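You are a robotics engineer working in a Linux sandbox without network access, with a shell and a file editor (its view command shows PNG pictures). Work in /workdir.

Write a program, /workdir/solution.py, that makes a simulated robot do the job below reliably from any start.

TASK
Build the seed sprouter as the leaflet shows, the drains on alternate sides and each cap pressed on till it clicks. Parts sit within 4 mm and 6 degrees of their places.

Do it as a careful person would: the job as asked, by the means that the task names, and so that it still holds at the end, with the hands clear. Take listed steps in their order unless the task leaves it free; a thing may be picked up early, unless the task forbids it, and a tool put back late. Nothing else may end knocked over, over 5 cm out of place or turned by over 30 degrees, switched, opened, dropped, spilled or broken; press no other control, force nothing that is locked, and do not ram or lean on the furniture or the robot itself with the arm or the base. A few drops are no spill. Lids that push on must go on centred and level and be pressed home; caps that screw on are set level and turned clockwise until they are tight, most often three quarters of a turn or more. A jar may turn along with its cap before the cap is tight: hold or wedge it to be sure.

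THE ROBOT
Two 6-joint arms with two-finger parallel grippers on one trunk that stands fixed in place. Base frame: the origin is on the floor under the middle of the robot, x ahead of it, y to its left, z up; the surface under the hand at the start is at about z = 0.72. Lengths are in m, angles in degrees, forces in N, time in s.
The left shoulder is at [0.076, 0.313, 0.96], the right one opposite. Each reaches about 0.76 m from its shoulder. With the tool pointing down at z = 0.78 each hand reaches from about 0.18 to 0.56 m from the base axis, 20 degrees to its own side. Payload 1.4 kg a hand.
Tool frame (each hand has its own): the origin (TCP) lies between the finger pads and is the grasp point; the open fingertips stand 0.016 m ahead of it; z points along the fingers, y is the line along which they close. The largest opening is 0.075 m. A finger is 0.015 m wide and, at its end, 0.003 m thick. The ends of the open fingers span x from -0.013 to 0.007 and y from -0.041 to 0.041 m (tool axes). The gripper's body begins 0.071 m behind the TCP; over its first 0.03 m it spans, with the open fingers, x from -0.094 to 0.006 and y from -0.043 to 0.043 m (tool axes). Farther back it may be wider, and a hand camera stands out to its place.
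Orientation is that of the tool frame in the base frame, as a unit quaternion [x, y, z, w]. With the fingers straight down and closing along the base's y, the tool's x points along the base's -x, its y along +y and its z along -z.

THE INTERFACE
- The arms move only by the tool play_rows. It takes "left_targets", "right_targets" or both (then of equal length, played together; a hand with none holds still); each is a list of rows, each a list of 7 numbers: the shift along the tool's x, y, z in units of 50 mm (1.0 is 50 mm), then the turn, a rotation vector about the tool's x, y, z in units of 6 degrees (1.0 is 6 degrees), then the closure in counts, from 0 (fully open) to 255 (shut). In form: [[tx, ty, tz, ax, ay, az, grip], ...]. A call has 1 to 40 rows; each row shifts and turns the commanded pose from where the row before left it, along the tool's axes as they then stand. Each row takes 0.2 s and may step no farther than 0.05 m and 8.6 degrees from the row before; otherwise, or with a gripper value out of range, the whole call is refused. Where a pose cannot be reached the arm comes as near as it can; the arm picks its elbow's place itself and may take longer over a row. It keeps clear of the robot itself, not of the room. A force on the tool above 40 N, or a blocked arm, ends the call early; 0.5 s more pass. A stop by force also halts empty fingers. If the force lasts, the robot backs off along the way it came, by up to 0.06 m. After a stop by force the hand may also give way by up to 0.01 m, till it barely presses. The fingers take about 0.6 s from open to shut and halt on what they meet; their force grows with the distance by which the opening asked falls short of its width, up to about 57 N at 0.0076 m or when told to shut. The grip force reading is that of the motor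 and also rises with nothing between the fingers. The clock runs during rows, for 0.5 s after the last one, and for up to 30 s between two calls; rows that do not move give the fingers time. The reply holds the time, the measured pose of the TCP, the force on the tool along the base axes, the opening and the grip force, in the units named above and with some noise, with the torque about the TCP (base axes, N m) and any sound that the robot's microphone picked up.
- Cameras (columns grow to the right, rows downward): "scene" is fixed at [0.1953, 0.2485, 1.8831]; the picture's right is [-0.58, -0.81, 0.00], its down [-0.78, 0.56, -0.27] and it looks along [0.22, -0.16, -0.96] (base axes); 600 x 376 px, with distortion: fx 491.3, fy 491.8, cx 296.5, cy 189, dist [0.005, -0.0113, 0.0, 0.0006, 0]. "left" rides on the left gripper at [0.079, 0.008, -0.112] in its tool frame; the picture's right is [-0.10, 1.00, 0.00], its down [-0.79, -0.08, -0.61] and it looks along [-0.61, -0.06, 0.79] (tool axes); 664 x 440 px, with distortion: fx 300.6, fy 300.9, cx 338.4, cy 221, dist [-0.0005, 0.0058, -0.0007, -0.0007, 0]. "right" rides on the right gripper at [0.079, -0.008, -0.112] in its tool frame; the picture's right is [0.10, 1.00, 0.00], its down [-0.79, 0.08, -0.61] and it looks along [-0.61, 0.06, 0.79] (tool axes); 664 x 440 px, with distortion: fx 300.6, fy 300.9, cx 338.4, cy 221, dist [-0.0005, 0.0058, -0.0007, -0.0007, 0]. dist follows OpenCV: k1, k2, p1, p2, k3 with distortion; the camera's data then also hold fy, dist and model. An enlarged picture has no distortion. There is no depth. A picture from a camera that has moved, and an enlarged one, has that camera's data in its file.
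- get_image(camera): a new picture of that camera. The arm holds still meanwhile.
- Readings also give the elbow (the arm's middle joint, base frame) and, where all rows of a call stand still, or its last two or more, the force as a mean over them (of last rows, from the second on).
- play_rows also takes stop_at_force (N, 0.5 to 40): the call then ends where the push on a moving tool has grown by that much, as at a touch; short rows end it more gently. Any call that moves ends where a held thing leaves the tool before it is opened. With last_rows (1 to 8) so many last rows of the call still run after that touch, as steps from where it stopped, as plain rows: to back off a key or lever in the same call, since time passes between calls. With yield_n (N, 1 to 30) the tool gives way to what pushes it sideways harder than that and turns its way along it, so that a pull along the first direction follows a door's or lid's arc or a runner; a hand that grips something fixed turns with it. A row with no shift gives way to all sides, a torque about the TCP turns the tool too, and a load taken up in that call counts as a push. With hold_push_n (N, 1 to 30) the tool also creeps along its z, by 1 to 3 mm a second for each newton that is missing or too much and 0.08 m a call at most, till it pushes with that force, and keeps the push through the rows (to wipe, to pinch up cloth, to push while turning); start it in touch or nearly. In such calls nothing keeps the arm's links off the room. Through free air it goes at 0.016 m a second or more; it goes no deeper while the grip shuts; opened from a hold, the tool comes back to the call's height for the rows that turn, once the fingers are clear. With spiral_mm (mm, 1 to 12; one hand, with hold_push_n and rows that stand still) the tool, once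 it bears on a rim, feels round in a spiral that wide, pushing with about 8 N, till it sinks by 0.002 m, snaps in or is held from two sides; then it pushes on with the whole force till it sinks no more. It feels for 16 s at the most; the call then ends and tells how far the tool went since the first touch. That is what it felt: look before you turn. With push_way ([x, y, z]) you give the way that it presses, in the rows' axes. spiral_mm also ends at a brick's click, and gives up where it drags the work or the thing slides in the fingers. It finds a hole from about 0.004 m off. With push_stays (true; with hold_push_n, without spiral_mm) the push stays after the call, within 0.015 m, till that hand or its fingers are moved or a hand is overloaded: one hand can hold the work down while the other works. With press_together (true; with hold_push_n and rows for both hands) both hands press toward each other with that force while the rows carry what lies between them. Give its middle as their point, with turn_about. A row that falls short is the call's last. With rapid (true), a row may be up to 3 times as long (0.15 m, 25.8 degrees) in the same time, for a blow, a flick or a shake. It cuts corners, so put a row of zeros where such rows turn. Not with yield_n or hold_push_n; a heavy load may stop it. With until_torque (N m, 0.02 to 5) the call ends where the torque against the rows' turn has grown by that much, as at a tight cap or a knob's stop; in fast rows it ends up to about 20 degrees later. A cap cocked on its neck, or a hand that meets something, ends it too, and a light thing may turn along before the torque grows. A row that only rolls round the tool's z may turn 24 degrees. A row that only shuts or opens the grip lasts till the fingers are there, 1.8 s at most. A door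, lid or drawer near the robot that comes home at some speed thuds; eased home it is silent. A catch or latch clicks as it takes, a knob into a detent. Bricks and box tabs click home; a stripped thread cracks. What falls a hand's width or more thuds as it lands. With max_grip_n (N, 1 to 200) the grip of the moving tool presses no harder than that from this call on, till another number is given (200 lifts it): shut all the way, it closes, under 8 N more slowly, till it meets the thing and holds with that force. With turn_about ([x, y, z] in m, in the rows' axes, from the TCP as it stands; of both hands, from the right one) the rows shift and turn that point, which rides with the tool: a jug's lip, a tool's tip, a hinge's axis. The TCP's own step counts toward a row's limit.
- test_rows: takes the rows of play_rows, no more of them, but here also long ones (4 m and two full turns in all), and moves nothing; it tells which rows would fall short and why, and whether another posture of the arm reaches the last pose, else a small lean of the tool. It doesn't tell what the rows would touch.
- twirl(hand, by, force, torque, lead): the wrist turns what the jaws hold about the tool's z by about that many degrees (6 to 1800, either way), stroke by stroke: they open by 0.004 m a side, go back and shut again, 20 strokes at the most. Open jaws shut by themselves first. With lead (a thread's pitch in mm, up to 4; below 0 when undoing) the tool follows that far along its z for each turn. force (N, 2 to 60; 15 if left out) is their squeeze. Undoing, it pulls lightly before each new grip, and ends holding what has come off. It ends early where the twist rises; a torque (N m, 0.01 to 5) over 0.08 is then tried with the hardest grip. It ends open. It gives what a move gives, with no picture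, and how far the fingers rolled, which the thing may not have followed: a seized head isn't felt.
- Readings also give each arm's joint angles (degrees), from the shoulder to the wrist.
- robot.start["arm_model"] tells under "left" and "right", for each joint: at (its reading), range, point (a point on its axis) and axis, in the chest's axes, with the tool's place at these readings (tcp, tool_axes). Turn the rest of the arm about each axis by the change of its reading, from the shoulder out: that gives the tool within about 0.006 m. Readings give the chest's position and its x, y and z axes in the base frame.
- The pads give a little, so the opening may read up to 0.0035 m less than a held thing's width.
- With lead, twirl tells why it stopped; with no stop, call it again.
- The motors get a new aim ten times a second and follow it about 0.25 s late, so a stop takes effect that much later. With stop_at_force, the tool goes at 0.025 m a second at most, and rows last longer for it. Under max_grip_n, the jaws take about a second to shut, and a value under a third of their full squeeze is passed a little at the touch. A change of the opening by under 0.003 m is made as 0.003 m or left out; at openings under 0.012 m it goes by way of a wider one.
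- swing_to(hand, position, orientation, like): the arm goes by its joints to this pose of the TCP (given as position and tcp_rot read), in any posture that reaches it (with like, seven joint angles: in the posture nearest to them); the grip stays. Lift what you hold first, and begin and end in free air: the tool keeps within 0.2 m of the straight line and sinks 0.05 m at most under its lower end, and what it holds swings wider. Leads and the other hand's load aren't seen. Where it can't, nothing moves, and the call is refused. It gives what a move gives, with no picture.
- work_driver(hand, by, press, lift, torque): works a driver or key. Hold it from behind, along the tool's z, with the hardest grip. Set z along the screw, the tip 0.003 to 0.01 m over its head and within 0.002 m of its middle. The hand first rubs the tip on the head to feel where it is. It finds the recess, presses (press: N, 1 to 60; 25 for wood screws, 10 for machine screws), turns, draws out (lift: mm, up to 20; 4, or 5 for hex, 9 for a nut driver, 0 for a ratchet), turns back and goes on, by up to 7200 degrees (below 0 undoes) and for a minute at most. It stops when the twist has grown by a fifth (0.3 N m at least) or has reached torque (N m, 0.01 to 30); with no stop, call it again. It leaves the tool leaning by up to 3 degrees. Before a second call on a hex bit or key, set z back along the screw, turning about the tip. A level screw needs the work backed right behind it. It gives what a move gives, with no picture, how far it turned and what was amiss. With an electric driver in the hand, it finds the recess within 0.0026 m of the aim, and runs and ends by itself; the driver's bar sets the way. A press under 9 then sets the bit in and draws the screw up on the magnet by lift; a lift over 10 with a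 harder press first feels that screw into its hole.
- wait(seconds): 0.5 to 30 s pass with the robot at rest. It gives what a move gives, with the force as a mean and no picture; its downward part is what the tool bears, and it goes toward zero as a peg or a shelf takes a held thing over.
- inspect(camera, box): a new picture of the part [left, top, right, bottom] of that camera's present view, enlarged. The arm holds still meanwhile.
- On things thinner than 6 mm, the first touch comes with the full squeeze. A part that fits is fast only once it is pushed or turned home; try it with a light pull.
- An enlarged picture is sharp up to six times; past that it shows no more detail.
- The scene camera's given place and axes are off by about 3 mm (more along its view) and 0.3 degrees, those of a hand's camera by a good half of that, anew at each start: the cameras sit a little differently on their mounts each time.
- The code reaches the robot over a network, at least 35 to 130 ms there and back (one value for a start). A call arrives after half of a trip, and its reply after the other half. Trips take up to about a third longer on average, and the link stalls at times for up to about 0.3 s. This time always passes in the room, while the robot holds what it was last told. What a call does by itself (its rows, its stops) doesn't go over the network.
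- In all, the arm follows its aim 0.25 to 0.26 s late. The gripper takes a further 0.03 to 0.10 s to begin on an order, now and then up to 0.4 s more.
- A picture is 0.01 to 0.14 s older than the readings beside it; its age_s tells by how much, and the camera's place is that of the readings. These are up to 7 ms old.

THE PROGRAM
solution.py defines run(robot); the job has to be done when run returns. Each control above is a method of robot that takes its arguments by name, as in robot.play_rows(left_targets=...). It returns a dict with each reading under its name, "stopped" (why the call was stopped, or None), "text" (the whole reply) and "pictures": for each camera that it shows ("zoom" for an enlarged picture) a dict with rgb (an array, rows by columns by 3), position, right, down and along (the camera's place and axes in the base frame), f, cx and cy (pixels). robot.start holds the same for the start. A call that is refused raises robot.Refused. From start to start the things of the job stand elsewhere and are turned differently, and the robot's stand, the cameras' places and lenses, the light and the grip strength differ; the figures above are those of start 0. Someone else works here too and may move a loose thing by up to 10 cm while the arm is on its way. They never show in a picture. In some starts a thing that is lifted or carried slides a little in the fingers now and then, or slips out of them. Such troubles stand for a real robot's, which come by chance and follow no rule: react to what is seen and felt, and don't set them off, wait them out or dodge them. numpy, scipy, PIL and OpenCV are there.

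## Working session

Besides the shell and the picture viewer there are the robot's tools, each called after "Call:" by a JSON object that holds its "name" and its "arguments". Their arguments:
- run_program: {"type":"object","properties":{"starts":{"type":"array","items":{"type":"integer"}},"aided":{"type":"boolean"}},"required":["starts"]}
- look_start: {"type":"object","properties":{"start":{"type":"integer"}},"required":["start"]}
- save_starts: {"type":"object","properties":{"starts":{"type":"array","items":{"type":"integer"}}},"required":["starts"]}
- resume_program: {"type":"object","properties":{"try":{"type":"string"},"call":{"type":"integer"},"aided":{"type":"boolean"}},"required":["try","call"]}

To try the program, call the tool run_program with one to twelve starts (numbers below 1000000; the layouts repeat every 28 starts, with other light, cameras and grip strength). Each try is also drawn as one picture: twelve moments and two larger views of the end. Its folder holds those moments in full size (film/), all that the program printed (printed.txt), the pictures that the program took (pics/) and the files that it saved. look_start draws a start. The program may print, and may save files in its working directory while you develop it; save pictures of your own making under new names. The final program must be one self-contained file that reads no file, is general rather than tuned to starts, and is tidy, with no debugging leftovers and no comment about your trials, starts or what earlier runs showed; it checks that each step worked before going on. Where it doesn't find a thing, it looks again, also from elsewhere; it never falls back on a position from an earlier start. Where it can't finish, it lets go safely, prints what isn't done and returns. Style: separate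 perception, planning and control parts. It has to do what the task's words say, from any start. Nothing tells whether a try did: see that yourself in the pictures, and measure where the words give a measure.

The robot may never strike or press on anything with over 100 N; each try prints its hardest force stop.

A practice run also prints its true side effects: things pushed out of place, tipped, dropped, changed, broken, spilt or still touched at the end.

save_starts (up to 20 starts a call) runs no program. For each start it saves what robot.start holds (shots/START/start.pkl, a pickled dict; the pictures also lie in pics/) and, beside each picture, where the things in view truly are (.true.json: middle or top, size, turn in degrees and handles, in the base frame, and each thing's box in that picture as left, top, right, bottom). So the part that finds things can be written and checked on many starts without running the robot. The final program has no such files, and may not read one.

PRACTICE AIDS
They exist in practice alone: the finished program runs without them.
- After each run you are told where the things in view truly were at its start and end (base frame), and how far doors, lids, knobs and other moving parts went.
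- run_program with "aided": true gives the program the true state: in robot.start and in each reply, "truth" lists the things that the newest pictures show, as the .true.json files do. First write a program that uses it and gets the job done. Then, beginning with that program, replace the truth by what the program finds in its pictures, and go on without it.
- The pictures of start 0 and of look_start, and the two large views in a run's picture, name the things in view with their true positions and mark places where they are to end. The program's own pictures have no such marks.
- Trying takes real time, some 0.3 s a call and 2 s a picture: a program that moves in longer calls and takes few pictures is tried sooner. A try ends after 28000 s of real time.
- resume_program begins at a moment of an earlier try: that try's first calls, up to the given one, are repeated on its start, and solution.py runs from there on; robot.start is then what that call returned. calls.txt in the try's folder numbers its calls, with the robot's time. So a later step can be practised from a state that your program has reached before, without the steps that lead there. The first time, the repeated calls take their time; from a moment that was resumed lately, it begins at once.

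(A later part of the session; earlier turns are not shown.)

```bash
cd /workdir && cat dev/p4_world.py
```

```text
class Part:
    """One part. Its frame is in the base frame, or in the tool frame while a hand holds it."""

    def __init__(self, shape, frame, states):
        self.shape, self.frame, self.states = shape, frame, states
        self.hand, self.built = None, False
        self.picked_at = frame[:3, 3]


def arm_doubt():
    """The covariance of an arm's joint offsets and of its base's step.

    The wrist's offsets are the large ones. Each comes with a step of the base that makes up for
    it at the fingertips, as long as these point down.
    """
    ways = np.diag(np.r_[np.array([0.3, 0.5, 0.6, 4.0, 1.8, 2.6]) * DEG, np.array([3, 2.5, 3]) * MM, np.array([0.3, 0.5, 0.15]) * DEG])
    ways[6:9, 3:6] = np.array([[15.8, 0, 0], [0, 2.3, -1.5], [-2.6, 0, 0]]) * MM
    ways[0, 4] = 0.5 * DEG
    return ways @ ways.T


class World:
    """A Kalman filter over the parts' poses and over how far the hands and cameras are from their readings.

    An arm's error is made of offsets of its joints, a step of its base, and a sway of the tool that
    fades and is drawn anew as the arm moves. Each camera sits a little off its given mount.
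    """

    SAG = np.r_[0, 0.8 * DEG, np.zeros(6), -2 * MM, 0, -0.8 * DEG, 0]
    SWAY = spread(1.3 * MM, 0.35 * DEG)
    SWAY_FADES = 45 * DEG
    PINCHED = spread((MM, 0.3 * MM, MM), (0.5 * DEG, DEG, 0.5 * DEG))
    FIT_FLAW = spread(0.25 * MM, 0.15 * DEG)
    FIT_TRUST = 0.3

    def __init__(self, start):
        self.doubt = np.zeros((0, 0))
        self.arm_states = {hand: self._grow(block_diag(arm_doubt(), self.SWAY)) for hand in HANDS}
        self.mount_states = {hand: self._grow(spread(1.5 * MM, 0.2 * DEG)) for hand in HANDS}
        self.mount_states["scene"] = self._grow(spread(4 * MM, 0.3 * DEG))
        self.error = np.zeros(len(self.doubt))
        for hand in HANDS:
            self.error[self.arm_states[hand][:12]] = self.SAG
        self.parts, self.read, self.opening, self.force = [], {}, {}, {}
        self.note(start)
        self.lens = {camera: Picture(data, camera) for camera, data in start["pictures"].items()}
        self.given_mount = {camera: inverse(self.read.get(camera, pose())) @ lens.read_pose for camera, lens in self.lens.items()}

    def _grow(self, doubt):
        self.doubt = block_diag(self.doubt, doubt) if len(self.doubt) else doubt
        return np.arange(len(self.doubt) - len(doubt), len(self.doubt))

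    def _remap(self, states, rows, noise):
        """Replaces these states by linear combinations of all states, plus noise."""
        change = np.eye(len(self.doubt))
        change[states] = rows
        self.doubt = change @ self.doubt @ change.T
        self.doubt[np.ix_(states, states)] += noise

    def _rows(self, states, block):
        rows = np.zeros((6, len(self.doubt)))
        rows[:, states] = block
        return rows

    def note(self, reply):
        """Takes in the readings of a reply."""
        self.time = reply["time_s"]
        for hand in HANDS:
            read = pose(Rotation.from_quat(reply[hand + "_tcp_rot"]).as_matrix(), reply[hand + "_position"])
            moved = length(self.joints(hand) - ARMS[hand].solve(read)) if hand in self.read else 0.0
            if moved > 0.3 * DEG:
                kept, sway = math.exp(-moved / self.SWAY_FADES), self.arm_states[hand][12:]
                self.error[sway] *= kept
                self._remap(sway, self._rows(sway, kept * np.eye(6)), (1 - kept ** 2) * self.SWAY)
            self.read[hand], self.opening[hand] = read, reply[hand + "_opening"]
            self.force[hand] = np.array(reply[hand + "_force"])

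    def joints(self, hand):
        return ARMS[hand].solve(self.read[hand])

    def _arm_error(self, hand):
        """The joints' offsets, and the frames that act before and after the arm's model."""
        offsets, footing, sway = self.error[self.arm_states[hand]].reshape(3, 6)
        base = pose(None, ARMS[hand].base)
        return offsets, nudged(base, footing) @ inverse(base), nudged(pose(), sway)

    def tools_at(self, hand, joints):
        """Where the tool truly is at these readings of the joints."""
        offsets, before, after = self._arm_error(hand)
        return before @ ARMS[hand].chain(joints + offsets)[0] @ after

    def links_at(self, hand, joints):
        """Where the balls that cover the links truly are at these readings of the joints."""
        offsets, before, _ = self._arm_error(hand)
        return apply(before, ARMS[hand].balls(joints + offsets))

    def joints_for(self, hand, tools):
        """The readings of the joints at which the tool is truly at these poses."""
        offsets, before, after = self._arm_error(hand)
        return ARMS[hand].solve(inverse(before) @ tools @ inverse(after)) - offsets

    def reading_for(self, hand, tool):
        """The reading of the tool's pose at which it is truly at this one."""
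        return ARMS[hand].chain(self.joints_for(hand, tool))[0]

    def tool(self, hand):
        return self.tools_at(hand, self.joints(hand))

    def mount(self, camera):
        return nudged(self.given_mount[camera], self.error[self.mount_states[camera]])

    def _carrier(self, camera):
        return self.tool(camera) if camera in HANDS else pose()

    def camera_pose(self, camera):
        return self._carrier(camera) @ self.mount(camera)

    def frame(self, part):
        return self.tool(part.hand) @ part.frame if part.hand else part.frame

    def bodies(self, without=()):
        return [(part.shape, self.frame(part)) for part in self.parts if part not in without]

    def loose(self, shape=None):
        return [part for part in self.parts if not part.built and not part.hand and shape in (None, part.shape)]

    def held(self, hand):
        return next((part for part in self.parts if part.hand == hand), None)

    def summit(self):
        """The stack's top layer, or None before it is begun."""
        layers = [part for part in self.parts if part.built and part.shape in (DISH, LID, *TRAYS)]
        return max(layers, key=lambda part: part.frame[2, 3], default=None)

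    def levels(self):
        """The heights at which a fallen part may rest: the table, and the floors and rims of loose parts and of the stack."""
        feet = [TABLE] + [part.frame[2, 3] for part in [self.summit()] if part]
        return [TABLE] + [foot + height * MM for foot in feet for height in (FLOOR, RIM)]

    def slots(self):
        """The frames at which a divider may stand: in the holder's empty slots, and in the top seed tray."""
        frames = [part.frame @ upright(slot * MM, 0, 8 * MM) for part in self.loose() if part.shape in HOLDERS
                  for slot in HOLDER_SLOTS if slot not in part.shape.slots]
        return frames + [part.frame @ upright(0, 0, FLOOR * MM) for part in [self.summit()] if part and part.shape is SEED_TRAY]

    def mask(self, picture, tools=None):
        """Marks what the arms hide in the picture, where they are or with their tools at the given poses."""
        for hand in HANDS:
            tool = (tools or {}).get(hand, self.tool(hand))
            picture.hide([apply(tool, hull) for hull in gripper_hulls(self.opening[hand])],
                         (1.5 if hand == picture.camera else 2) * MM)
            if hand != picture.camera:
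                picture.hide(link_hulls(self.links_at(hand, self.joints_for(hand, tool))), 10 * MM)
        return picture

    def view(self, camera):
        """What the camera should show now."""
        return self.mask(self.lens[camera].moved(self.camera_pose(camera)))

    def adopt(self, camera, data):
        """Makes a picture of a camera's reply."""
        picture = Picture(data, camera)
        if camera in HANDS:
            self.read[camera] = picture.read_pose @ inverse(self.given_mount[camera])
        picture.pose = self.camera_pose(camera)
        return self.mask(picture)

    def _tool_rows(self, hand, point):
        """How the states move a point that rides on a hand."""
        arm, tool = ARMS[hand], self.tool(hand)
        by_joints = arm.jacobian(self.joints(hand) + self._arm_error(hand)[0])
        at_tool = np.hstack([by_joints, lever(arm.base, tool[:3, 3]), axes_of(tool)])
        return self._rows(self.arm_states[hand], lever(tool[:3, 3], point) @ at_tool)

    def _camera_rows(self, camera, point):
        """How the states move a point that rides on a camera."""
        rows = self._rows(self.mount_states[camera], lever(self.camera_pose(camera)[:3, 3], point) @ axes_of(self._carrier(camera)))
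        return rows + self._tool_rows(camera, point) if camera in HANDS else rows

    def _part_rows(self, part):
        if not part.hand:
            return self._rows(part.states, np.eye(6))
        return self._rows(part.states, axes_of(self.tool(part.hand))) + self._tool_rows(part.hand, self.frame(part)[:3, 3])

    def _seen_rows(self, camera, part):
        return self._part_rows(part) - self._camera_rows(camera, self.frame(part)[:3, 3])

    def camera_doubt(self, camera, point):
        rows = self._camera_rows(camera, point)
        return rows @ self.doubt @ rows.T

    def seen_doubt(self, camera, part, slack=None):
        """The covariance of the part's pose as this camera sees it, were it loosened by the slack."""
        rows = self._seen_rows(camera, part)
        doubt = rows @ self.doubt @ rows.T + self.FIT_FLAW
        return doubt if slack is None else doubt + rows[:, part.states] @ slack @ rows[:, part.states].T

    def vagueness(self, camera, part):
        """How far, in the least known direction, the part may be from where this camera expects it."""
        return math.sqrt(np.linalg.eigvalsh(self.seen_doubt(camera, part)[:3, :3])[-1])

    def absorb(self, picture, part, fit):
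        """Corrects all states by a fit of this part in this picture, in two rounds since the first step may be long."""
        total = np.zeros(len(self.doubt))
        for _ in range(2):
            moved = self.camera_pose(picture.camera) @ inverse(picture.pose)
            rows, turn = self._seen_rows(picture.camera, part), axes_of(moved)
            information = self.FIT_TRUST * turn @ fit.information @ turn.T
            pull = self.FIT_TRUST * turn @ fit.pull + information @ (step_between(self.frame(part), moved @ fit.guess) + rows @ total)
            gain = self.doubt @ rows.T @ np.linalg.inv(np.eye(6) + information @ self.seen_doubt(picture.camera, part))
            change, total = gain @ pull - total, gain @ pull
            self.error += change[:len(self.error)]
            for other in self.parts:
                other.frame = nudged(other.frame, change[other.states])
        self.doubt -= gain @ information @ rows @ self.doubt
        self.doubt = (self.doubt + self.doubt.T) / 2
        picture.pose = self.camera_pose(picture.camera)

    def add(self, shape, frame, doubt):
        self.parts.append(Part(shape, frame, self._grow(doubt)))
        return self.parts[-1]

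    def loosen(self, part, doubt):
        """The part may have moved by this much."""
        self.doubt[np.ix_(part.states, part.states)] += doubt

    def reset(self, part, frame, doubt):
        """Forgets what was known of the part's pose."""
        part.frame = frame
        self._remap(part.states, 0.0, doubt)

    def hand_over(self, part, hand):
        """From now on the part rides on this hand, or with None stands in the room, where it is now."""
        frame, rows = self.frame(part), self._part_rows(part)
        if hand:
            part.picked_at = frame[:3, 3]
            rows = axes_of(self.tool(hand)).T @ (rows - self._tool_rows(hand, frame[:3, 3]))
            frame = inverse(self.tool(hand)) @ frame
        part.hand, part.frame = hand, frame
        self._remap(part.states, rows, 0.0)

    def pinch(self, part, hand, grasp):
        """The hand has shut on the part near this grasp, and so has centred it and laid it flat to the pads."""
        self.hand_over(part, hand)
        ideal = inverse(grasp)
        spin = np.outer(ideal[:3, 2], ideal[:3, 2]) * (part.shape is LID)
        to_part = lever(PADS, ideal[:3, 3])
        kept = to_part @ block_diag(np.diag([1.0, 0.0, 1.0]), np.diag([0.0, 1.0, 0.0]) + spin) @ np.linalg.inv(to_part)
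        part.frame = nudged(ideal, kept @ step_between(ideal, part.frame))
        noise = self.PINCHED + block_diag(np.zeros((3, 3)), spin * (2 * DEG) ** 2)
        self._remap(part.states, self._rows(part.states, kept), to_part @ noise @ to_part.T)


def slide(part, scale=1.0):
    """How far a held part may have slid between the pads."""
    to_part = lever(PADS, part.frame[:3, 3])
    return to_part @ spread((3 * MM, 0.3 * MM, 3 * MM), (0.4 * DEG, 5 * DEG, 0.4 * DEG)) @ to_part.T * scale ** 2


def on_table(shape, shift, turn):
    """The doubt about a part that stands level, if it may be shifted and turned by this much."""
    return spread((shift, shift, 0.15 * MM), (0.1 * DEG, 0.1 * DEG, turn if shape.period else 0.1 * DEG))


def nudge(part):
    """How far a part may have been pushed, or if it is held, have slid."""
    if part.hand:
        return slide(part)
    return spread(3 * MM, 2 * DEG) if tilt_of(part.frame) > 3 * DEG else on_table(part.shape, 3 * MM, 2 * DEG)


def shown_share(picture, shape, frame, others=()):
    """The share of the part's main edges, of those facing the camera, that the picture should show."""
    eye = apply(inverse(frame), picture.eye)
    points, _, kinds = shape.edges(eye)
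    facing = (kinds[~shape.hides(points, eye)] == MAIN).sum()
    return (visible_edges(picture, shape, frame, others)[2] == MAIN).sum() / max(facing, 1)


class Eyes:
    """Takes pictures, finds parts in them and keeps the world up to date."""

    FEWEST, FEWEST_TO_MOVE = 16, 36
    SURE = 0.62
    ASKEW = spread(3 * MM, (4 * DEG, 4 * DEG, DEG))

    def __init__(self, robot, world):
        self.robot, self.world = robot, world

    def picture(self, camera):
        return self.world.adopt(camera, self.robot.get_image(camera=camera)["pictures"][camera])

    def close_up(self, camera, points, margin):
        """An enlarged picture round these points, as far as they are in view."""
        view = self.world.view(camera)
        size = np.array([view.width, view.height], float)
        pixels = view.project(points)
        pad = margin * view.focal[0] / length(points.mean(0) - view.eye)
        low, high = np.clip(pixels.min(0) - pad, 0, size), np.clip(pixels.max(0) + pad, 0, size)
        half = size / 2 * np.clip(((high - low) / size).max(), 1 / 6, 1)
        if half[0] > 0.45 * size[0]:
            return self.picture(camera)
        middle = np.clip((low + high) / 2, half, size - half)
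        box = [int(round(value)) for value in np.r_[middle - half, middle + half]]
        return self.world.adopt(camera, self.robot.inspect(camera=camera, box=box)["pictures"]["zoom"])

    def fit(self, picture, part, slack=None, least=0.5):
        """Fits a known part. Tells whether it was there, or None if the picture leaves that open.

        Slack is how far the part may have been displaced; it counts only if the picture speaks for it.
        With less than the least share of its main edges found, the part is not there.
        """
        world = self.world
        frame, others = world.frame(part), world.bodies(without=[part])
        fit = fit_widely(picture, part.shape, frame, 2 * world.seen_doubt(picture.camera, part), others)
        fewest = self.FEWEST if part.shape in CAPS else self.FEWEST_TO_MOVE
        if slack is not None and fit.seen >= fewest and fit.score < 0.9:
            slack = slack + lengthwise(part.shape, part.frame)
            wider = fit_widely(picture, part.shape, frame, 2 * world.seen_doubt(picture.camera, part, slack), others)
            if wider.seen >= fewest and wider.main >= self.SURE and wider.score > fit.score + 0.08:
                world.loosen(part, slack)
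                fit = wider
        if fit.seen >= self.FEWEST and fit.main >= self.SURE:
            world.absorb(picture, part, fit)
            return True
        barred = part.shape in CAPS and not part.hand and shown_share(picture, part.shape, frame, others) < 0.6
        return None if fit.seen < fewest or fit.main >= least or barred else False

    def look(self, camera, part, slack=None, least=0.5):
        """Measures the part in an enlarged picture. Tells what fit tells."""
        world = self.world
        points, _, kinds = visible_edges(world.view(camera), part.shape, world.frame(part), world.bodies(without=[part]))
        if (kinds == MAIN).sum() < self.FEWEST:
            return None
        sway = np.sqrt(np.diag(world.seen_doubt(camera, part, slack))[:3]).max()
        return self.fit(self.close_up(camera, points, 5 * MM + 2.5 * sway), part, slack, least)

    def compare(self, camera, part, base):
        """Measures a held part and the base under it in one picture, the better shown first. Tells what fit tells of each."""
        world, slacks = self.world, {part: slide(part), base: nudge(base)}
        picture = self.close_up(camera, np.vstack([apply(world.frame(each), each.shape.corners) for each in slacks]), 8 * MM)
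        order = sorted(slacks, key=lambda each: -shown_share(picture, each.shape, world.frame(each), world.bodies(without=[each])))
        found = {each: self.fit(picture, each, slacks[each]) for each in order}
        return found[part], found[base]

    def follow(self, camera, top):
        """Seeks the stack's top part round its last place, and moves all built parts with it. Tells whether it was found."""
        world, picture = self.world, self.picture(camera)
        stack = [part for part in world.parts if part.built or part is top]
        height = FLOOR * MM if top.shape is LID else top.shape.size[2]
        for _, frame in TopView(picture, top.frame[2, 3] + height).rectangles(64 * MM, 64 * MM, 8):
            turn = wrap(yaw_of(frame) - yaw_of(top.frame), 90 * DEG)
            guess = upright(*frame[:2, 3], top.frame[2, 3], yaw_of(top.frame) + turn)
            fit = fit_edges(picture, top.shape, guess, spread(5 * MM, (DEG, DEG, 3 * DEG)), world.bodies(without=stack))
            if length((guess - top.frame)[:3, 3]) < 0.14 and fit.seen >= 60 and fit.main > 0.75 and fit.minor > 0.45:
                change = levelled(fit.frame, 0.0) @ inverse(levelled(top.frame, 0.0))
                for part in stack:
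                    part.frame = change @ part.frame
                    world.loosen(part, nudge(part))
                return True
        return False

    def in_view(self, camera, part):
        """Whether the camera should see enough of a standing part to tell if it is there."""
        return self._well_shown(self.world.view(camera), part.shape, part.frame, [part], 0.4)

    def scan(self, camera, wanted, fallen=False):
        """Looks over all that the camera shows for the wanted shapes. Adds the parts that it finds, and gives their shapes.

        Known parts come first, since they tell where the camera truly is. Fallen parts may lie any
        way round, and on other parts.
        """
        world, view, found = self.world, self.world.view(camera), []
        known = [part for part in world.parts if part.shape not in CAPS and self._well_shown(view, part.shape, world.frame(part), [part])]
        for part in sorted(known, key=lambda part: length(world.frame(part)[:3, 3] - view.eye))[:2]:
            self.look(camera, part)
        picture, levels = self.picture(camera), world.levels() if fallen else [TABLE]
        masks, shapes = colour_masks(picture), {FLAT_DIVIDER if shape is DIVIDER else shape for shape in wanted}
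        sightings = [Sighting(DIVIDER, picture.project(slot[:3, 3]), slot[2, 3], 0.0, yaw_of(slot)) for slot in world.slots()]
        if FLAT_DIVIDER in shapes:
            sightings += streak_sightings(picture, masks, [part.frame for part in world.loose() + [world.summit()] if part and part.shape in TRAYS])
        for sighting in sightings + rectangle_sightings(picture, masks, shapes, levels) + cap_sightings(picture, masks, shapes, levels):
            shape = kind_of(sighting.shape)
            if found.count(shape) < wanted.count(shape) and self._confirm(picture, sighting, fallen):
                found.append(shape)
        return found

    def _well_shown(self, picture, shape, frame, without=(), share=0.62):
        way = frame[:3, 3] - picture.eye
        return -way[2] > 0.42 * length(way) and shown_share(picture, shape, frame, self.world.bodies(without)) > share

    def _confirm(self, picture, sighting, fallen):
        """Checks a sighting, first in its own picture and then in an enlarged one, and adds the part."""
        world, shape, others = self.world, sighting.shape, self.world.bodies()
        picture.pose = world.camera_pose(picture.camera)
        guesses = [sighting.frame(picture)] + [sighting.frame(picture, turn) for turn in mishap_turns(shape) if fallen]
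        place = guesses[0][:3, 3]
        unsure, ray = world.camera_doubt(picture.camera, place), (place - picture.eye) / (place - picture.eye)[2]
        if self._taken(shape, guesses[0], math.sqrt(unsure[0, 0] + unsure[1, 1])) or not self._well_shown(picture, shape, guesses[0]):
            return False
        doubt = 2 * block_diag(np.outer(ray, ray) * (unsure[2, 2] + (sighting.level > TABLE) * (1.5 * MM) ** 2), unsure[3:5, 3:5], 0.0)
        doubt += spread((4 * MM, 4 * MM, 0.5 * MM), (0.2 * DEG, 0.2 * DEG, 3 * DEG))
        if shape not in CAPS:
            rough = self._best_fit(picture, shape, guesses, doubt, fallen)
            if not rough or rough.main < 0.45 + 0.15 * fallen:
                return False
            doubt += (tilt_of(rough.frame) > 2 * DEG) * self.ASKEW
            guesses, doubt = [rough.frame], np.linalg.inv(0.03 * rough.information + np.linalg.inv(doubt))
        close = self.close_up(picture.camera, apply(guesses[0], shape.corners), 10 * MM)
        fit = self._best_fit(close, shape, guesses, doubt, fallen)
        if fit and shape in TRAYS:
            fit = fit_drain(close, shape, fit.frame, others)
        if not fit or not convincing(close, shape, fit, others, fallen):
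            return False
        if fallen and (fit.frame[2, 3] > TABLE + 4 * MM or tilt_of(fit.frame) > 3 * DEG):
            part = world.add(shape, fit.frame, spread((60 * MM, 60 * MM, 4 * MM), (4 * DEG, 4 * DEG, 20 * DEG)))
        else:
            part = world.add(shape, levelled(fit.frame, TABLE), on_table(shape, 60 * MM, 20 * DEG))
        world.absorb(close, part, fit)
        return True

    def _best_fit(self, picture, shape, guesses, doubt, fallen):
        """The best fit from these guesses that leaves the part in a possible place, or None. Later guesses have to fit clearly better."""
        best, bound = None, 0.0
        for index, guess in enumerate(guesses):
            if bound < 0.93 and (not fallen or self._rests(shape, guess, 8 * MM)):
                wide = doubt + bool(index) * (spread(MM, (0, 0, 10 * DEG)) if shape in CAPS else self.ASKEW)
                fit = fit_widely(picture, shape, guess, wide, self.world.bodies()) if shape in DIVIDERS \
                    else fit_edges(picture, shape, guess, wide, self.world.bodies())
                score = fit.score + 0.07 * (not index)
                if score > bound and not self._taken(shape, fit.frame) and (not fallen or self._rests(shape, fit.frame, 3 * MM)):
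                    best, bound = fit, score
        return best

    def _taken(self, shape, frame, doubt=0.0):
        """Whether a known part of the same kind or size is at this place."""
        for other, other_frame in self.world.bodies():
            apart = apply(other_frame, other.middle) - apply(frame, shape.middle)
            alike = other is shape or min(other.size[:2].min(), shape.size[:2].min()) > 100 * MM
            if alike and abs(apart[2]) < max(0.3 * (shape.size[2] + other.size[2]), 8 * MM) \
                    and length(apart[:2]) < 0.3 * (shape.size[0] + other.size[0]) + (2 * doubt if other is shape else 0):
                return True
        return False

    def _rests(self, shape, frame, leeway):
        """Whether a part could rest there, give or take the leeway: something bears it, and it goes through nothing."""
        if shape is DIVIDER:
            return tilt_of(frame) < 16 * DEG
        bodies = self.world.bodies()
        heights = np.linspace(leeway + 2 * MM, -leeway - 2 * MM - shape.points[:, 2].min(), 8)
        touches = gaps(apply(frame, shape.points) + heights[:, None, None] * UP, bodies) < 1.5 * MM
        core = shape.middle + (shape.points - shape.middle) * np.clip(1 - 4 * leeway / shape.size, 0.3, 1)
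        return (touches.any(0) & ~touches[0]).any() and gaps(apply(frame, core) + leeway * UP, bodies).min() > 0
```

```bash
cd /workdir && cat dev/p6_motion.py; cat dev/h1.py; cat dev/x_drag.py; cat tr.sh; cat ov.sh
```

```text
# ======================================================================================
# Control
# ======================================================================================


class Mishap(Exception):
    """Something went wrong that another attempt may mend."""


def size_of(miss, radius=0.07):
    """How far a step moves a thing of this radius, with its height counting half."""
    return max(length(miss[:2]), abs(miss[2]) / 2, radius * length(miss[3:]))


class Motion:
    """Moves one arm at a time. In free air a hand is taken to be at its aim; in touch the aim is kept."""

    ROW_SHIFT, ROW_TURN, ROWS = 46 * MM, 8.2 * DEG, 40
    HOP = 8 * MM
    TOUCH = 5.5

    def __init__(self, robot, world, planner):
        self.robot, self.world, self.planner = robot, world, planner
        self.closure = {hand: 0 for hand in HANDS}
        self.aims = {}
        self.clicked = False

    def play(self, hand, steps):
        """Plays steps (shift and turn in the tool's axes), and listens."""
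        rows = [[float(v) for v in np.r_[step[:3] / (50 * MM), step[3:] / (6 * DEG)]] + [self.closure[hand]] for step in steps]
        try:
            reply = self.robot.play_rows(**{hand + "_targets": rows})
        except self.robot.Refused as refusal:
            raise Mishap(f"a move of the {hand} arm was refused: {refusal}") from refusal
        self.world.note(reply)
        heard = [line for line in reply["text"].splitlines() if line.startswith("heard")]
        self.clicked |= any(word in line for line in heard for word in ("snap", "click"))
        if reply["stopped"]:
            self.aims.pop(hand, None)
            raise Mishap(f"the {hand} arm was stopped: {reply['stopped']}")
        if "would meet the other arm" in reply["text"]:
            raise Mishap("the arms are in each other's way")

    def aim(self, hand):
        return self.aims.get(hand, self.world.read[hand])

    def lag(self, hand):
        """How far the tool stays over its aim, because something bears it."""
        return (self.world.read[hand] - self.aim(hand))[2, 3]

    def walk(self, hand, aims, in_touch=False):
        """Leads the aim through these poses, a row for each."""
        frames = [self.aim(hand)] + list(aims)
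        steps = [step_between(pose(), inverse(a) @ b) for a, b in zip(frames, frames[1:])]
        self.aims.pop(hand, None)
        for first in range(0, len(steps), self.ROWS):
            self.play(hand, steps[first:first + self.ROWS])
        if in_touch:
            self.aims[hand] = frames[-1]

    def eased(self, frames, pace):
        """Poses, one for a row, that pass along these frames, easing in and out."""
        steps = [step_between(a, b) for a, b in zip(frames, frames[1:])]
        effort = np.r_[0, np.cumsum([max(length(s[:3]) / self.ROW_SHIFT, length(s[3:]) / self.ROW_TURN, 1e-6) for s in steps])]
        shares = np.linspace(0, 1, 3 + int(1.5 * effort[-1] / pace))[1:]
        marks = np.interp(effort[-1] * (shares - np.sin(2 * math.pi * shares) / (4 * math.pi)), effort, np.arange(len(frames)))
        indices = np.minimum(marks.astype(int), len(steps) - 1)
        return [nudged(frames[index], (mark - index) * steps[index]) for index, mark in zip(indices, marks)]

    def settle(self, hand, tool, within, tries=2):
        """Brings the tool to this pose, always from above, so that the joints' friction acts the same way."""
        goal = self.world.reading_for(hand, tool)
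        for _ in range(tries):
            read = self.world.read[hand]
            if size_of(step_between(read, goal)) < within:
                break
            over = shifted(goal, self.HOP * UP)
            pause = [over] if over[2, 3] > read[2, 3] else []
            self.walk(hand, self.eased([self.aim(hand), over], 0.35) + pause + self.eased([over, goal], 0.2))
            if self.world.force[hand][2] > self.TOUCH and (self.world.read[hand] - goal)[2, 3] > 2 * MM:
                self.lift(hand, 2 * self.HOP)
                raise Mishap(f"the {hand} hand has met something on its way down")

    def lift(self, hand, height):
        read = self.world.read[hand]
        self.walk(hand, self.eased([self.aim(hand), read, shifted(read, height * UP)], 0.35))

    def back_off(self, hand, distance):
        read = self.world.read[hand]
        self.walk(hand, self.eased([self.aim(hand), read @ pose(None, -distance * UP)], 0.35))

    def inch(self, hand, shift):
        """Moves the aim by a small shift, in touch or nearly."""
        self.walk(hand, [shifted(self.aim(hand), share * shift) for share in (0.5, 1.0)], in_touch=True)

    def push(self, hand, readings, force):
        """Passes along these readings with a push straight down, by aiming each soft joint as far beyond as it gives."""
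        aims = [ARMS[hand].straining(reading, -force * UP) for reading in readings]
        self.walk(hand, self.eased([self.aim(hand), *aims], 0.3), in_touch=True)

    def travel(self, hand, tool):
        """Brings the tool through free air to this pose."""
        if size_of(step_between(self.world.tool(hand), tool), 0.15) > 8 * MM:
            route = self.planner.route(hand, tool)
            if route is None:
                raise Mishap(f"no free way for the {hand} arm")
            self.walk(hand, self.eased([self.aim(hand), *route], 1.0))

    def grip(self, hand, opening):
        closure = int(round(255 * (1 - opening / WIDEST)))
        if closure != self.closure[hand]:
            self.closure[hand] = closure
            self.play(hand, np.zeros((2, 6)))
from lib import *
exec(open('layouts.py').read())
w=true_world(24); P=Planner(w)
if not w.loose(DISH): w.add(DISH,upright(0.472,0.1,TABLE),spread(MM,DEG))
P.mark_ground()
w.error[w.arm_states['left'][:6]]=np.array([-0.2,0.9,-0.1,-3.5,-0.7,-0.3])*DEG
w.error[w.arm_states['left'][6:9]]+=np.array([3.95,0,-0.64])*MM*-3.5
for h in HANDS: w.read[h]=viewpoint(h,*PARKED); w.opening[h]=0
p=max(w.loose(SIPHON_CAP),key=lambda p:p.frame[0,3]+p.frame[1,3]); print(p.frame[:3,3])
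later=[(TOWER,w.loose(DISH)[0].frame)]
print(P.rescue(p,later),P.drag(p,later))
hand='left'; bearing=math.atan2(*(p.frame[:3,3]-ARMS[hand].base)[1::-1]); way=-rot_z(bearing)[:,0]
spot=p.frame[:3,3]+p.shape.size[2]*UP-4*MM*way
for lean in (54,58,62,66,70):
  for roll in (-110,-90,-70,70,90,110):
    t=tips_at(spot,bearing,lean,roll)
    print(lean,roll,np.round(w.joints_for(hand,t)/DEG),'strain %.1f'%P.strain(hand,t,PICK_HEIGHTS),'risk %.1f'%P.risk(hand,t,PICK_HEIGHTS,0.0,w.bodies([p])))
def _xrun(self):
    w,m,H,P=self.world,self.motion,self.handler,self.planner
    self.scout.survey()
    far=lambda p:-min(length((p.frame[:3,3]-ARMS[h].base)[:2]) for h in HANDS)
    todo=[p for p in sorted(w.loose(),key=far) if p.shape in (LID,*CAPS)][:4]
    for k,p in enumerate(todo):
        global DRAG_STANCES
        if k: DRAG_STANCES=[(l,r) for l,r in DRAG_STANCES if l>=(45,52,58)[k-1]]
        c=P.drag(p,[])
        if not c: log('VARIANT none',p.shape.name,where(p.frame)); continue
        try:
            H.drag(p,c); self.scout.search()
            log('VARIANT',p.shape.name,where(p.frame),'->',where(w.parts[-1].frame),'wanted',where(c.seat.frame),'J',np.round(ARMS[c.hand].solve(p.frame@c.grasp)/DEG),self.scout.missing)
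        except Mishap as e:
            self.recover(); self.scout.search()
Job.run=_xrun
#!/bin/bash
# tr.sh run [from to]: trace; without a range only the headlines
f=/workdir/runs/$1/trace.txt
if [ -z "$2" ]; then grep -E "TAKE|DRAG|PLUMB|DONE|MISHAP|PRESSED|lowered|END|jaws|Error|TEXT|lookout none|SURVEY|Trace" $f | cut -c1-170
else awk -v a=$2 -v b=$3 '$1>=a && $1<=b' $f | sed 's/  */ /g' | cut -c1-190; fi
#!/bin/bash
# overview of a run's trace after the survey
awk '/SURVEY/{f=1} f' runs/$1/trace.txt | grep -E '^ *[0-9]+ +[0-9.]+ [A-Z]' | grep -v SURVEY | awk -v a=${2:-0} -v b=${3:-99999} '$1>=a && $1<=b' | cut -c1-150
```

```bash
cd /workdir && cat dev/sub.py; cat dev/trace.py; cd dev && python3 h1.py; cat t4.py
```

```text
def sub(f,pairs):
    s=open(f).read()
    for a,b in pairs:
        assert a in s,(f,a)
        s=s.replace(a,b)
    open(f,'w').write(s)
def between(f,a,b,new):
    s=open(f).read(); i=s.index(a); j=s.index(b,i+1) if b else len(s)
    open(f,'w').write(s[:i]+new+s[j:])


# ---- dev tracing ----
import pickle, time, traceback, os
_T=open('trace.txt','w'); _S={'n':0,'t':0.0,'truth':{},'job':None}
def log(*a): print('%4d %6.1f'%(_S['n'],_S['t']),*a,file=_T,flush=True)
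def fmt(step): return '[%s|%s]'%(' '.join('%.1f'%x for x in step[:3]/MM),' '.join('%.1f'%x for x in step[3:]/DEG))
def where(F): return '(%.0f,%.0f,%.1f y%.1f t%.1f)'%(F[0,3]/MM,F[1,3]/MM,(F[2,3]-TABLE)/MM,yaw_of(F)/DEG,tilt_of(F)/DEG)
class _Spy:
    def __init__(s,r): s._r=r; s.start=r.start; s.Refused=r.Refused
    def __getattr__(s,name):
        f=getattr(s._r,name)
        def g(**k):
            r=f(**k); _S['n']+=1; _S['t']=r.get('time_s',_S['t'])
            if 'truth' in r: _S['truth']=r['truth']
            if name=='play_rows':
                _S.setdefault('plays',[]).append((_S['n'],k,{a:b for a,b in r.items() if a not in ('pictures','text','truth')}))
                h='left' if 'left_targets' in k else 'right'; rows=np.array(k[h+'_targets']); o={a:b for a,b in k.items() if not a.endswith('_targets')}
                log('   play',h[0],len(rows),'d=%.1f'%(np.linalg.norm(rows[:,:3].sum(0))*50),'g%d'%rows[-1,6],'(%.1f %.1f %.1f)'%tuple((np.array(r[h+'_position'])-TABLE*UP)/MM),'F',r[h+'_force'],'o=%.1f'%(r[h+'_opening']/MM),o or '',r['stopped'] or '')
                extra=[l for l in r['text'].split('\n') if not l.startswith(('left_','right_','chest','time_s')) and 'joints allow' not in l]
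                if any(extra): log('   TEXT',' / '.join(extra)[:600])
            return r
        return g
_fit0=fit_edges
def fit_edges(picture,shape,guess,doubt,others=()):
    f=_fit0(picture,shape,guess,doubt,others)
    log('     fit',picture.camera[0],'x%.1f'%(picture.focal[0]/(491 if picture.camera=='scene' else 300)),shape.name,'n%d m%.2f %.2f r%.2f s%.2f'%(f.seen,f.main,f.minor,f.rings,f.score),fmt(step_between(guess,f.frame)),'sd',fmt(np.sqrt(np.diag(doubt))))
    _S.setdefault('fits',[]).append((_S['n'],picture.camera,picture.pose.copy(),np.packbits(picture.hidden),shape.name,getattr(shape,'slots',None),guess.copy(),doubt.copy(),f.frame.copy(),[(o.name,getattr(o,'slots',None),F.copy()) for o,F in others],bool(picture.lens.any())))
    return f
def _wrap(cls,name,before=None,after=None):
    if not hasattr(cls,name): return
    f=getattr(cls,name)
    def g(self,*a,**k):
        if before: log(before(self,*a,**k))
        r=f(self,*a,**k)
        if after: log(after(self,r,*a,**k))
        return r
    setattr(cls,name,g)
def _true(part):
    T=_S['truth']; T=T.get('things',T) if isinstance(T,dict) else T
    if isinstance(T,dict): T=sum(T.values(),[])
    T=[t for t in T if part.shape.name.split()[-1]==t['name'].split()[-1]]
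    if not T: return ''
    m=apply(part.frame,part.shape.middle); t=min(T,key=lambda t:length(m-t['centre']))
    return 'err %s true t%s'%(np.round((m-t['centre'])/MM).astype(int),t.get('tilt'))
def _rel(j,part,seat): return fmt(j.miss(part,seat))
_wrap(World,'add',after=lambda w,r,*a,**k:'ADD %s %s %s'%(r.shape.name,where(r.frame),_true(r)))
_wrap(Handler,'take',before=lambda j,s,c:'TAKE %s %s %s lean %.0f cost %.1f %s'%(s.shape.name,where(j.world.frame(s.part)@s.offset),c.hand,math.acos(-c.grasp[2,2])/DEG,c.cost,'' if c.seat.base else 'RELAY'),
      after=lambda j,r,s,c:' held off plan %s'%fmt(step_between(inverse(c.grasp),r.frame)))
_wrap(Planner,'meeting',after=lambda P,r,p,s:'MEETING none' if r is None else 'MEETING giver %s %s taker cost %.1f'%(where(r[0]),np.round(P.world.joints_for(p.hand,r[0])/DEG),r[2].cost))
_wrap(Job,'make_room',before=lambda j,p,r:'MAKE ROOM %s %.2f'%(np.round(p,2),r))
_wrap(World,'vagueness',after=lambda w,r,c,p:'  vague %s %.1f'%(p.shape.name,r/MM))
_wrap(Scout,'forget',before=lambda S,p:'FORGET %s %s'%(p.shape.name,where(S.world.frame(p))))
_wrap(Handler,'set_down',before=lambda j,p,s:'SET DOWN %s %s'%(p.shape.name,where(s.frame)))
_wrap(Handler,'drag',before=lambda j,p,c:'DRAG %s %s %s lean %.0f cost %.1f to %s'%(p.shape.name,where(p.frame),c.hand,math.acos(-c.grasp[2,2])/DEG,c.cost,where(c.seat.frame)))
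_wrap(Handler,'install',before=lambda j,p,s:'INSTALL %s on %s'%(p.shape.name,where(s.base.frame)),after=lambda j,r,p,s:'DONE %s rel %s at %s'%(p.shape.name,_rel(j,p,s),where(p.frame)))
_wrap(Handler,'bring',before=lambda j,p,s,h,*a,**k:'  bring to %.1f from %s'%(h/MM,_rel(j,p,s)))
_wrap(Handler,'lower',before=lambda j,p,s,*a:'  LOWER from %s in hand %s'%(_rel(j,p,s),where(p.frame)),after=lambda j,r,p,s,*a:'  lowered %s lag %.1f'%(_rel(j,p,s),j.motion.lag(p.hand)/MM))
_wrap(Handler,'press',after=lambda j,r,h:'  PRESSED clicked %s'%(j.motion.clicked))
_wrap(Handler,'let_go',before=lambda j,p,s,*a,**k:'  let go at %s'%_rel(j,p,s))
_wrap(Motion,'push',after=lambda m,r,h,R,f:'  pushed %.1f F %s drift %s'%(f,m.world.force[h],fmt(step_between(R[-1],m.world.read[h]))))
_wrap(World,'loosen',before=lambda w,p,d:'     loosen %s %.1f'%(p.shape.name,math.sqrt(np.diag(d)[:3].max())/MM))
_wrap(Scout,'survey',after=lambda j,r:'SURVEY missing %s errors %s\n'%([s.name for s in j.missing],[np.round(j.world.error[j.world.arm_states[h][:6]]/DEG,1) for h in HANDS])+'\n'.join('      %s %s'%(p.shape.name,where(p.frame)) for p in j.world.parts))
_wrap(Planner,'lookout',after=lambda P,r,h,p,s:'  lookout none' if r is None else '  lookout %s'%np.round(((r@P.world.mount(h))[:3,3]-s.frame[:3,3])/MM))
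_off=lambda j,b:np.round((b.frame-[q for q in j.world.parts if q.shape is DISH][0].frame)[:2,3]/MM,1)
_wrap(Handler,'plumb',before=lambda j,h,b,w:'  plumb from %s'%_off(j,b),after=lambda j,r,h,b,w:'  PLUMB %s'%_off(j,b))
_wrap(Motion,'inch',before=lambda m,h,s:'   inch %s lag %.1f'%(np.round(s/MM,1),m.lag(h)/MM))
_wrap(Job,'run',after=lambda j,r:'END stack '+' '.join('%s(%.1f,%.1f)'%(p.shape.name[:4],*((p.frame-[q for q in j.world.parts if q.shape is DISH][0].frame)[:2,3]/MM)) for p in j.stack))
_mi=Mishap.__init__
def _mish(self,*a): _mi(self,*a); log('MISHAP',*a)
Mishap.__init__=_mish
_run0=run
def run(robot):
    t0=time.process_time()
    try: _run0(_Spy(robot))
    except BaseException: log(traceback.format_exc()); raise
    finally:
        import zlib
        open('plays.bin','wb').write(zlib.compress(pickle.dumps((_S.get('plays',[]),{a:b for a,b in robot.start.items() if a not in ('pictures','text','truth')}))))
        open('fits.bin','wb').write(zlib.compress(pickle.dumps(_S.get('fits',[])))); log('END cpu %.0f'%(time.process_time()-t0))
[0.714 0.6   0.72 ]
None None
54 -110 [  28.   90.   19.   21.    3. -107.] strain inf risk 1.1
54 -90 [ 29.  97.   1.  32.   4. -87.] strain inf risk 1.1
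54 -70 [ 29.  96.  -4.  34.   4. -67.] strain inf risk 0.8
54 70 [20. 96. -4. 34. -3. 68.] strain inf risk 0.0
54 90 [20. 97. -0. 32. -3. 88.] strain inf risk 0.0
54 110 [ 21.  90.  18.  22.  -3. 108.] strain inf risk 0.5
58 -110 [  28.   88.   26.   11.    3. -108.] strain 1.8 risk inf
58 -90 [ 29.  89.  20.  16.   4. -87.] strain inf risk 0.8
58 -70 [ 29.  94.   8.  24.   4. -67.] strain inf risk 0.6
58 70 [20. 96.  4. 26. -4. 68.] strain inf risk 0.0
58 90 [20. 90. 19. 17. -4. 88.] strain inf risk 0.0
58 110 [ 20.  88.  26.  12.  -3. 108.] strain 1.9 risk inf
62 -110 [  28.   88.   31.    3.    4. -108.] strain 1.3 risk inf
62 -90 [ 29.  88.  27.   7.   4. -87.] strain 1.5 risk 0.6
62 -70 [ 29.  89.  22.  11.   4. -67.] strain inf risk 0.4
62 70 [20. 89. 20. 12. -4. 68.] strain inf risk 0.0
62 90 [20. 88. 26.  7. -4. 88.] strain 1.6 risk 0.0
62 110 [ 20.  88.  30.   3.  -3. 108.] strain 1.4 risk inf
66 -110 [  28.   88.   33.   -4.    4. -108.] strain 1.3 risk inf
66 -90 [ 29.  88.  31.  -1.   4. -88.] strain 1.0 risk 0.6
66 -70 [ 29.  87.  28.   2.   4. -68.] strain 1.2 risk 0.3
66 70 [20. 88. 27.  3. -4. 68.] strain 1.3 risk 0.1
66 90 [20. 88. 30. -1. -4. 89.] strain 1.1 risk 0.2
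66 110 [ 20.  89.  33.  -4.  -3. 109.] strain 1.4 risk inf
70 -110 [  28.   90.   34.  -11.    4. -108.] strain 1.4 risk inf
70 -90 [ 29.  89.  33.  -9.   4. -88.] strain 0.9 risk 1.9
70 -70 [ 29.  88.  32.  -6.   4. -68.] strain 0.8 risk 1.0
70 70 [20. 88. 31. -5. -4. 69.] strain 0.8 risk 0.8
70 90 [20. 89. 32. -8. -4. 89.] strain 0.9 risk 1.6
70 110 [ 20.  90.  34. -10.  -4. 109.] strain 1.5 risk inf
from lib import *
exec(open('layouts.py').read())
def put(w,h,T): w.read[h]=T
REST={h:viewpoint(h,*PARKED) for h in HANDS}
for s in map(int,sys.argv[1:]):
    t0=time.time()
    w=true_world(s); P=Planner(w); P.mark_ground(); top=w.loose(DISH)[0]; top.built=True
    for h in HANDS: put(w,h,REST[h]); w.opening[h]=0.0
    out=[]; later=[(TOWER,top.frame)]
    for sh,side in LEAFLET:
        for p in w.loose():
            if p.shape.colour!='wood' and not P.within_reach(p.shape,p.frame,later):
                c=P.rescue(p,later); tag='rescue'
                if not c and p.shape in (LID,*CAPS): c=P.drag(p,later); tag='drag'
                out.append('[%s %s %s]'%(tag,p.shape.name,c and '%s%.1f/%d'%(c.hand[0],c.cost,round(math.acos(-c.grasp[2,2])/DEG))))
                if c: p.frame=c.seat.frame
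        seat=seat_on(top,sh,side); src,c=P.fetch(sh,seat); tag=''
        if not c: out.append('FAIL '+sh.name); continue
        p=src.part
        if src.rest: p.shape=src.rest; p=w.add(sh,p.frame@src.offset,spread(MM,DEG))
        if c.seat.base is None:
            p.frame=c.seat.frame; c2=P.carry(sh,p.frame,seat,w.bodies([p])); tag='R%.1f/%d:'%(c.cost,round(math.acos(-c.grasp[2,2])/DEG)); c=c2
        h=c.hand; o=other_hand(h); lean=math.acos(-c.grasp[2,2])/DEG
        w.opening[h]=grasps_of(sh).approach
        T=shifted(p.frame@c.grasp,0.07*UP); r1=P.route(h,T); put(w,h,T)
        p.hand=h; p.frame=inverse(c.grasp); w.opening[h]=grasps_of(sh).width
        T=shifted(c.seat.frame@c.grasp,c.seat.entry*UP); r3=P.route(h,T); put(w,h,T)
        L=P.lookout(o,p,c.seat); r2=0
        if L is not None: r2=P.route(o,L); put(w,o,L)
        put(w,h,shifted(c.seat.frame@c.grasp,c.seat.heights[-1]*UP))
        p.hand=None; p.frame=c.seat.frame; p.built=True
        r4=P.route(o,REST[o]); put(w,o,REST[o]); w.opening[h]=0; r5=P.route(h,REST[h]); put(w,h,REST[h])
        if sh in (LID,*TRAYS): top=p
        out.append('%s%s%s%.1f/%d'%(tag,sh.name[:2],h[0].upper(),c.cost,round(lean))+(' NOLOOK' if L is None else '')+''.join(' NOROUTE%d'%i for i,r in enumerate((r1,r2,r3,r4,r5)) if r is None))
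    print(s,' '.join(out),'%.0fs'%(time.time()-t0),flush=True)
```

```bash
cd /workdir && ls runs | tail -30; for r in 023_start15 023_start16 023_start19; do echo == $r; ./ov.sh $r | grep -n -B12 -A8 "does not go in" | cut -c1-170; done
```

```text
021_start2
021_start3
021_start4
021_start6
021_start7
021_start9
022_start56
022_start57
022_start58
022_start59
022_start60
022_start61
022_start62
022_start63
022_start64
022_start65
022_start66
022_start67
023_start14
023_start15
023_start16
023_start17
023_start18
023_start19
023_start20
023_start21
023_start22
023_start23
023_start24
023_start25
== 023_start15
16- 195  184.1 TAKE siphon cap (654,302,-0.0 y0.0 t0.0) left lean 38 cost 3.5 
17- 210  203.8 INSTALL siphon cap on (473,49,39.2 y-90.0 t0.1)
18- 250  246.6 DONE siphon cap rel [0.0 0.0 0.0|0.0 0.0 0.0] at (473,16,50.1 y-44.9 t0.0)
19- 250  246.6 TAKE seed tray (492,545,-0.0 y-178.0 t0.0) left lean 10 cost 1.6 
20- 262  267.0 INSTALL seed tray on (473,49,39.0 y-89.9 t0.0)
21- 281  288.4 DONE seed tray rel [0.1 -0.9 0.0|-0.1 -0.0 -0.3] at (473,48,74.1 y89.8 t0.1)
22- 281  288.4 TAKE divider (403,-313,7.9 y119.9 t0.0) right lean 30 cost 2.1 
23- 291  302.5 ADD divider (403,-313,7.9 y119.9 t0.0) 
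24- 293  304.7 INSTALL divider on (473,48,74.1 y89.8 t0.1)
25- 336  348.9 DONE divider rel [-6.1 -0.3 -0.3|-1.4 -0.0 0.2] at (467,48,85.0 y90.0 t1.5)
26- 336  348.9 TAKE siphon cap (663,260,-0.0 y-0.0 t0.0) left lean 38 cost 3.7 
27- 350  370.6 INSTALL siphon cap on (473,48,74.2 y89.8 t0.1)
28: 412  427.2 MISHAP the siphon cap does not go in
29- 413  429.5 INSTALL siphon cap on (474,49,74.0 y90.1 t0.0)
30- 462  476.9 DONE siphon cap rel [0.0 0.0 0.0|0.0 0.0 0.0] at (473,84,85.0 y15.1 t0.1)
31- 462  476.9 TAKE seed tray (472,380,-0.0 y-94.9 t0.0) left lean 20 cost 1.3 
32- 474  494.1 INSTALL seed tray on (473,51,74.1 y90.1 t0.1)
33- 494  517.0 DONE seed tray rel [0.8 -0.1 0.2|0.0 -0.1 0.0] at (473,51,109.2 y-89.7 t0.1)
34- 494  517.0 TAKE divider (423,-348,7.9 y119.9 t0.0) right lean 30 cost 2.7 
35- 503  531.1 ADD divider (423,-348,7.9 y119.9 t0.0) 
36- 504  533.2 INSTALL divider on (473,51,109.2 y-89.7 t0.1)
== 023_start16
18- 308  344.2 TAKE siphon cap (553,-126,-0.0 y0.0 t0.0) right lean 20 cost 2.2 
19- 321  364.3 INSTALL siphon cap on (421,-52,74.2 y89.9 t0.1)
20- 353  396.9 DONE siphon cap rel [0.0 0.0 0.0|0.0 0.0 0.0] at (422,-17,85.1 y30.1 t0.2)
21- 353  396.9 TAKE seed tray (464,299,-0.0 y-90.6 t0.0) left lean 10 cost 1.2 
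22- 366  413.8 INSTALL seed tray on (422,-50,74.2 y90.1 t0.1)
23- 399  454.0 DONE seed tray rel [0.3 -0.4 0.2|0.0 0.1 0.0] at (423,-50,109.4 y-89.8 t0.1)
24- 399  454.0 TAKE divider (409,-419,7.9 y104.9 t0.1) right lean 10 cost 1.4 
25- 410  469.7 ADD divider (409,-419,7.8 y104.9 t0.1) 
26- 412  471.9 INSTALL divider on (423,-50,109.4 y-89.8 t0.1)
27- 461  524.5 DONE divider rel [-5.2 -1.6 -0.9|-3.3 0.2 -0.1] at (418,-52,119.4 y90.1 t3.4)
28- 461  524.5 TAKE siphon cap (638,205,-0.0 y-0.0 t0.0) left lean 38 cost 3.7 
29- 476  546.3 INSTALL siphon cap on (423,-50,109.2 y-89.8 t0.1)
30: 538  611.2 MISHAP the siphon cap does not go in
31- 539  613.5 INSTALL siphon cap on (424,-53,109.1 y-89.7 t0.1)
32- 580  654.4 DONE siphon cap rel [0.0 0.0 0.0|0.0 0.0 0.0] at (422,-82,120.1 y-15.0 t0.1)
33- 580  654.4 TAKE water tray (428,-217,0.0 y104.2 t0.0) right lean 10 cost 1.2 
34- 593  672.1 INSTALL water tray on (422,-48,109.0 y-90.0 t0.1)
35- 626  712.2 DONE water tray rel [-0.2 -0.0 0.5|-0.1 -0.0 -0.1] at (422,-49,144.5 y89.8 t0.1)
36- 626  712.2 TAKE siphon cap (516,519,-0.0 y-0.0 t0.0) left lean 30 cost 4.7 
37- 639  733.0 INSTALL siphon cap on (422,-49,144.5 y89.8 t0.1)
38- 681  776.9 DONE siphon cap rel [0.0 0.0 0.0|0.0 0.0 0.0] at (423,-17,155.2 y-90.2 t0.2)
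== 023_start19
24- 428  475.9 TAKE divider (444,-176,8.0 y70.2 t0.0) right lean 38 cost 2.7 
25- 439  492.7 ADD divider (444,-176,8.0 y70.1 t0.0) 
26- 441  494.9 INSTALL divider on (421,100,108.8 y-89.9 t0.1)
27- 488  544.4 DONE divider rel [0.4 -0.4 -0.4|-1.3 -0.1 -0.1] at (422,100,119.3 y89.8 t1.3)
28- 488  544.4 TAKE siphon cap (635,185,-0.0 y-0.0 t0.0) left lean 30 cost 2.8 
29- 502  566.9 INSTALL siphon cap on (422,100,108.6 y-90.1 t0.1)
30- 546  612.0 DONE siphon cap rel [0.0 0.0 0.0|0.0 0.0 0.0] at (423,67,119.5 y-14.7 t0.1)
31- 546  612.0 TAKE water tray (404,-53,0.0 y-97.1 t0.0) left lean 0 cost 4.1 
32- 561  639.1 INSTALL water tray on (423,100,108.4 y-89.7 t0.1)
33- 594  683.7 DONE water tray rel [-1.4 0.2 0.2|0.0 0.1 -0.1] at (422,100,143.8 y90.2 t0.1)
34- 594  683.7 TAKE siphon cap (724,379,-0.0 y-0.0 t0.0) left lean 49 cost 5.1 
35- 606  703.9 INSTALL siphon cap on (422,100,143.8 y90.2 t0.1)
36: 681  777.6 MISHAP the siphon cap does not go in
37- 682  779.9 INSTALL siphon cap on (425,100,143.6 y89.8 t0.1)
38- 732  830.0 DONE siphon cap rel [0.0 0.0 0.0|0.0 0.0 0.0] at (423,133,154.6 y0.0 t0.1)
39- 732  830.0 TAKE lid (591,-95,-0.0 y6.3 t0.1) right lean 38 cost 3.3 
40- 746  849.5 INSTALL lid on (423,101,143.5 y90.0 t0.1)
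41- 768  874.1 DONE lid rel [0.8 1.4 0.4|0.1 -0.0 -0.1] at (424,102,179.0 y-0.3 t0.1)
42- 768  874.1 TAKE vent cap (651,470,-0.0 y0.0 t0.0) left lean 38 cost 4.3 
43- 779  893.6 INSTALL vent cap on (424,102,179.0 y-0.3 t0.0)
44- 817  931.7 DONE vent cap rel [0.0 0.0 0.0|0.0 0.0 0.0] at (423,100,208.8 y-60.2 t0.1)
```

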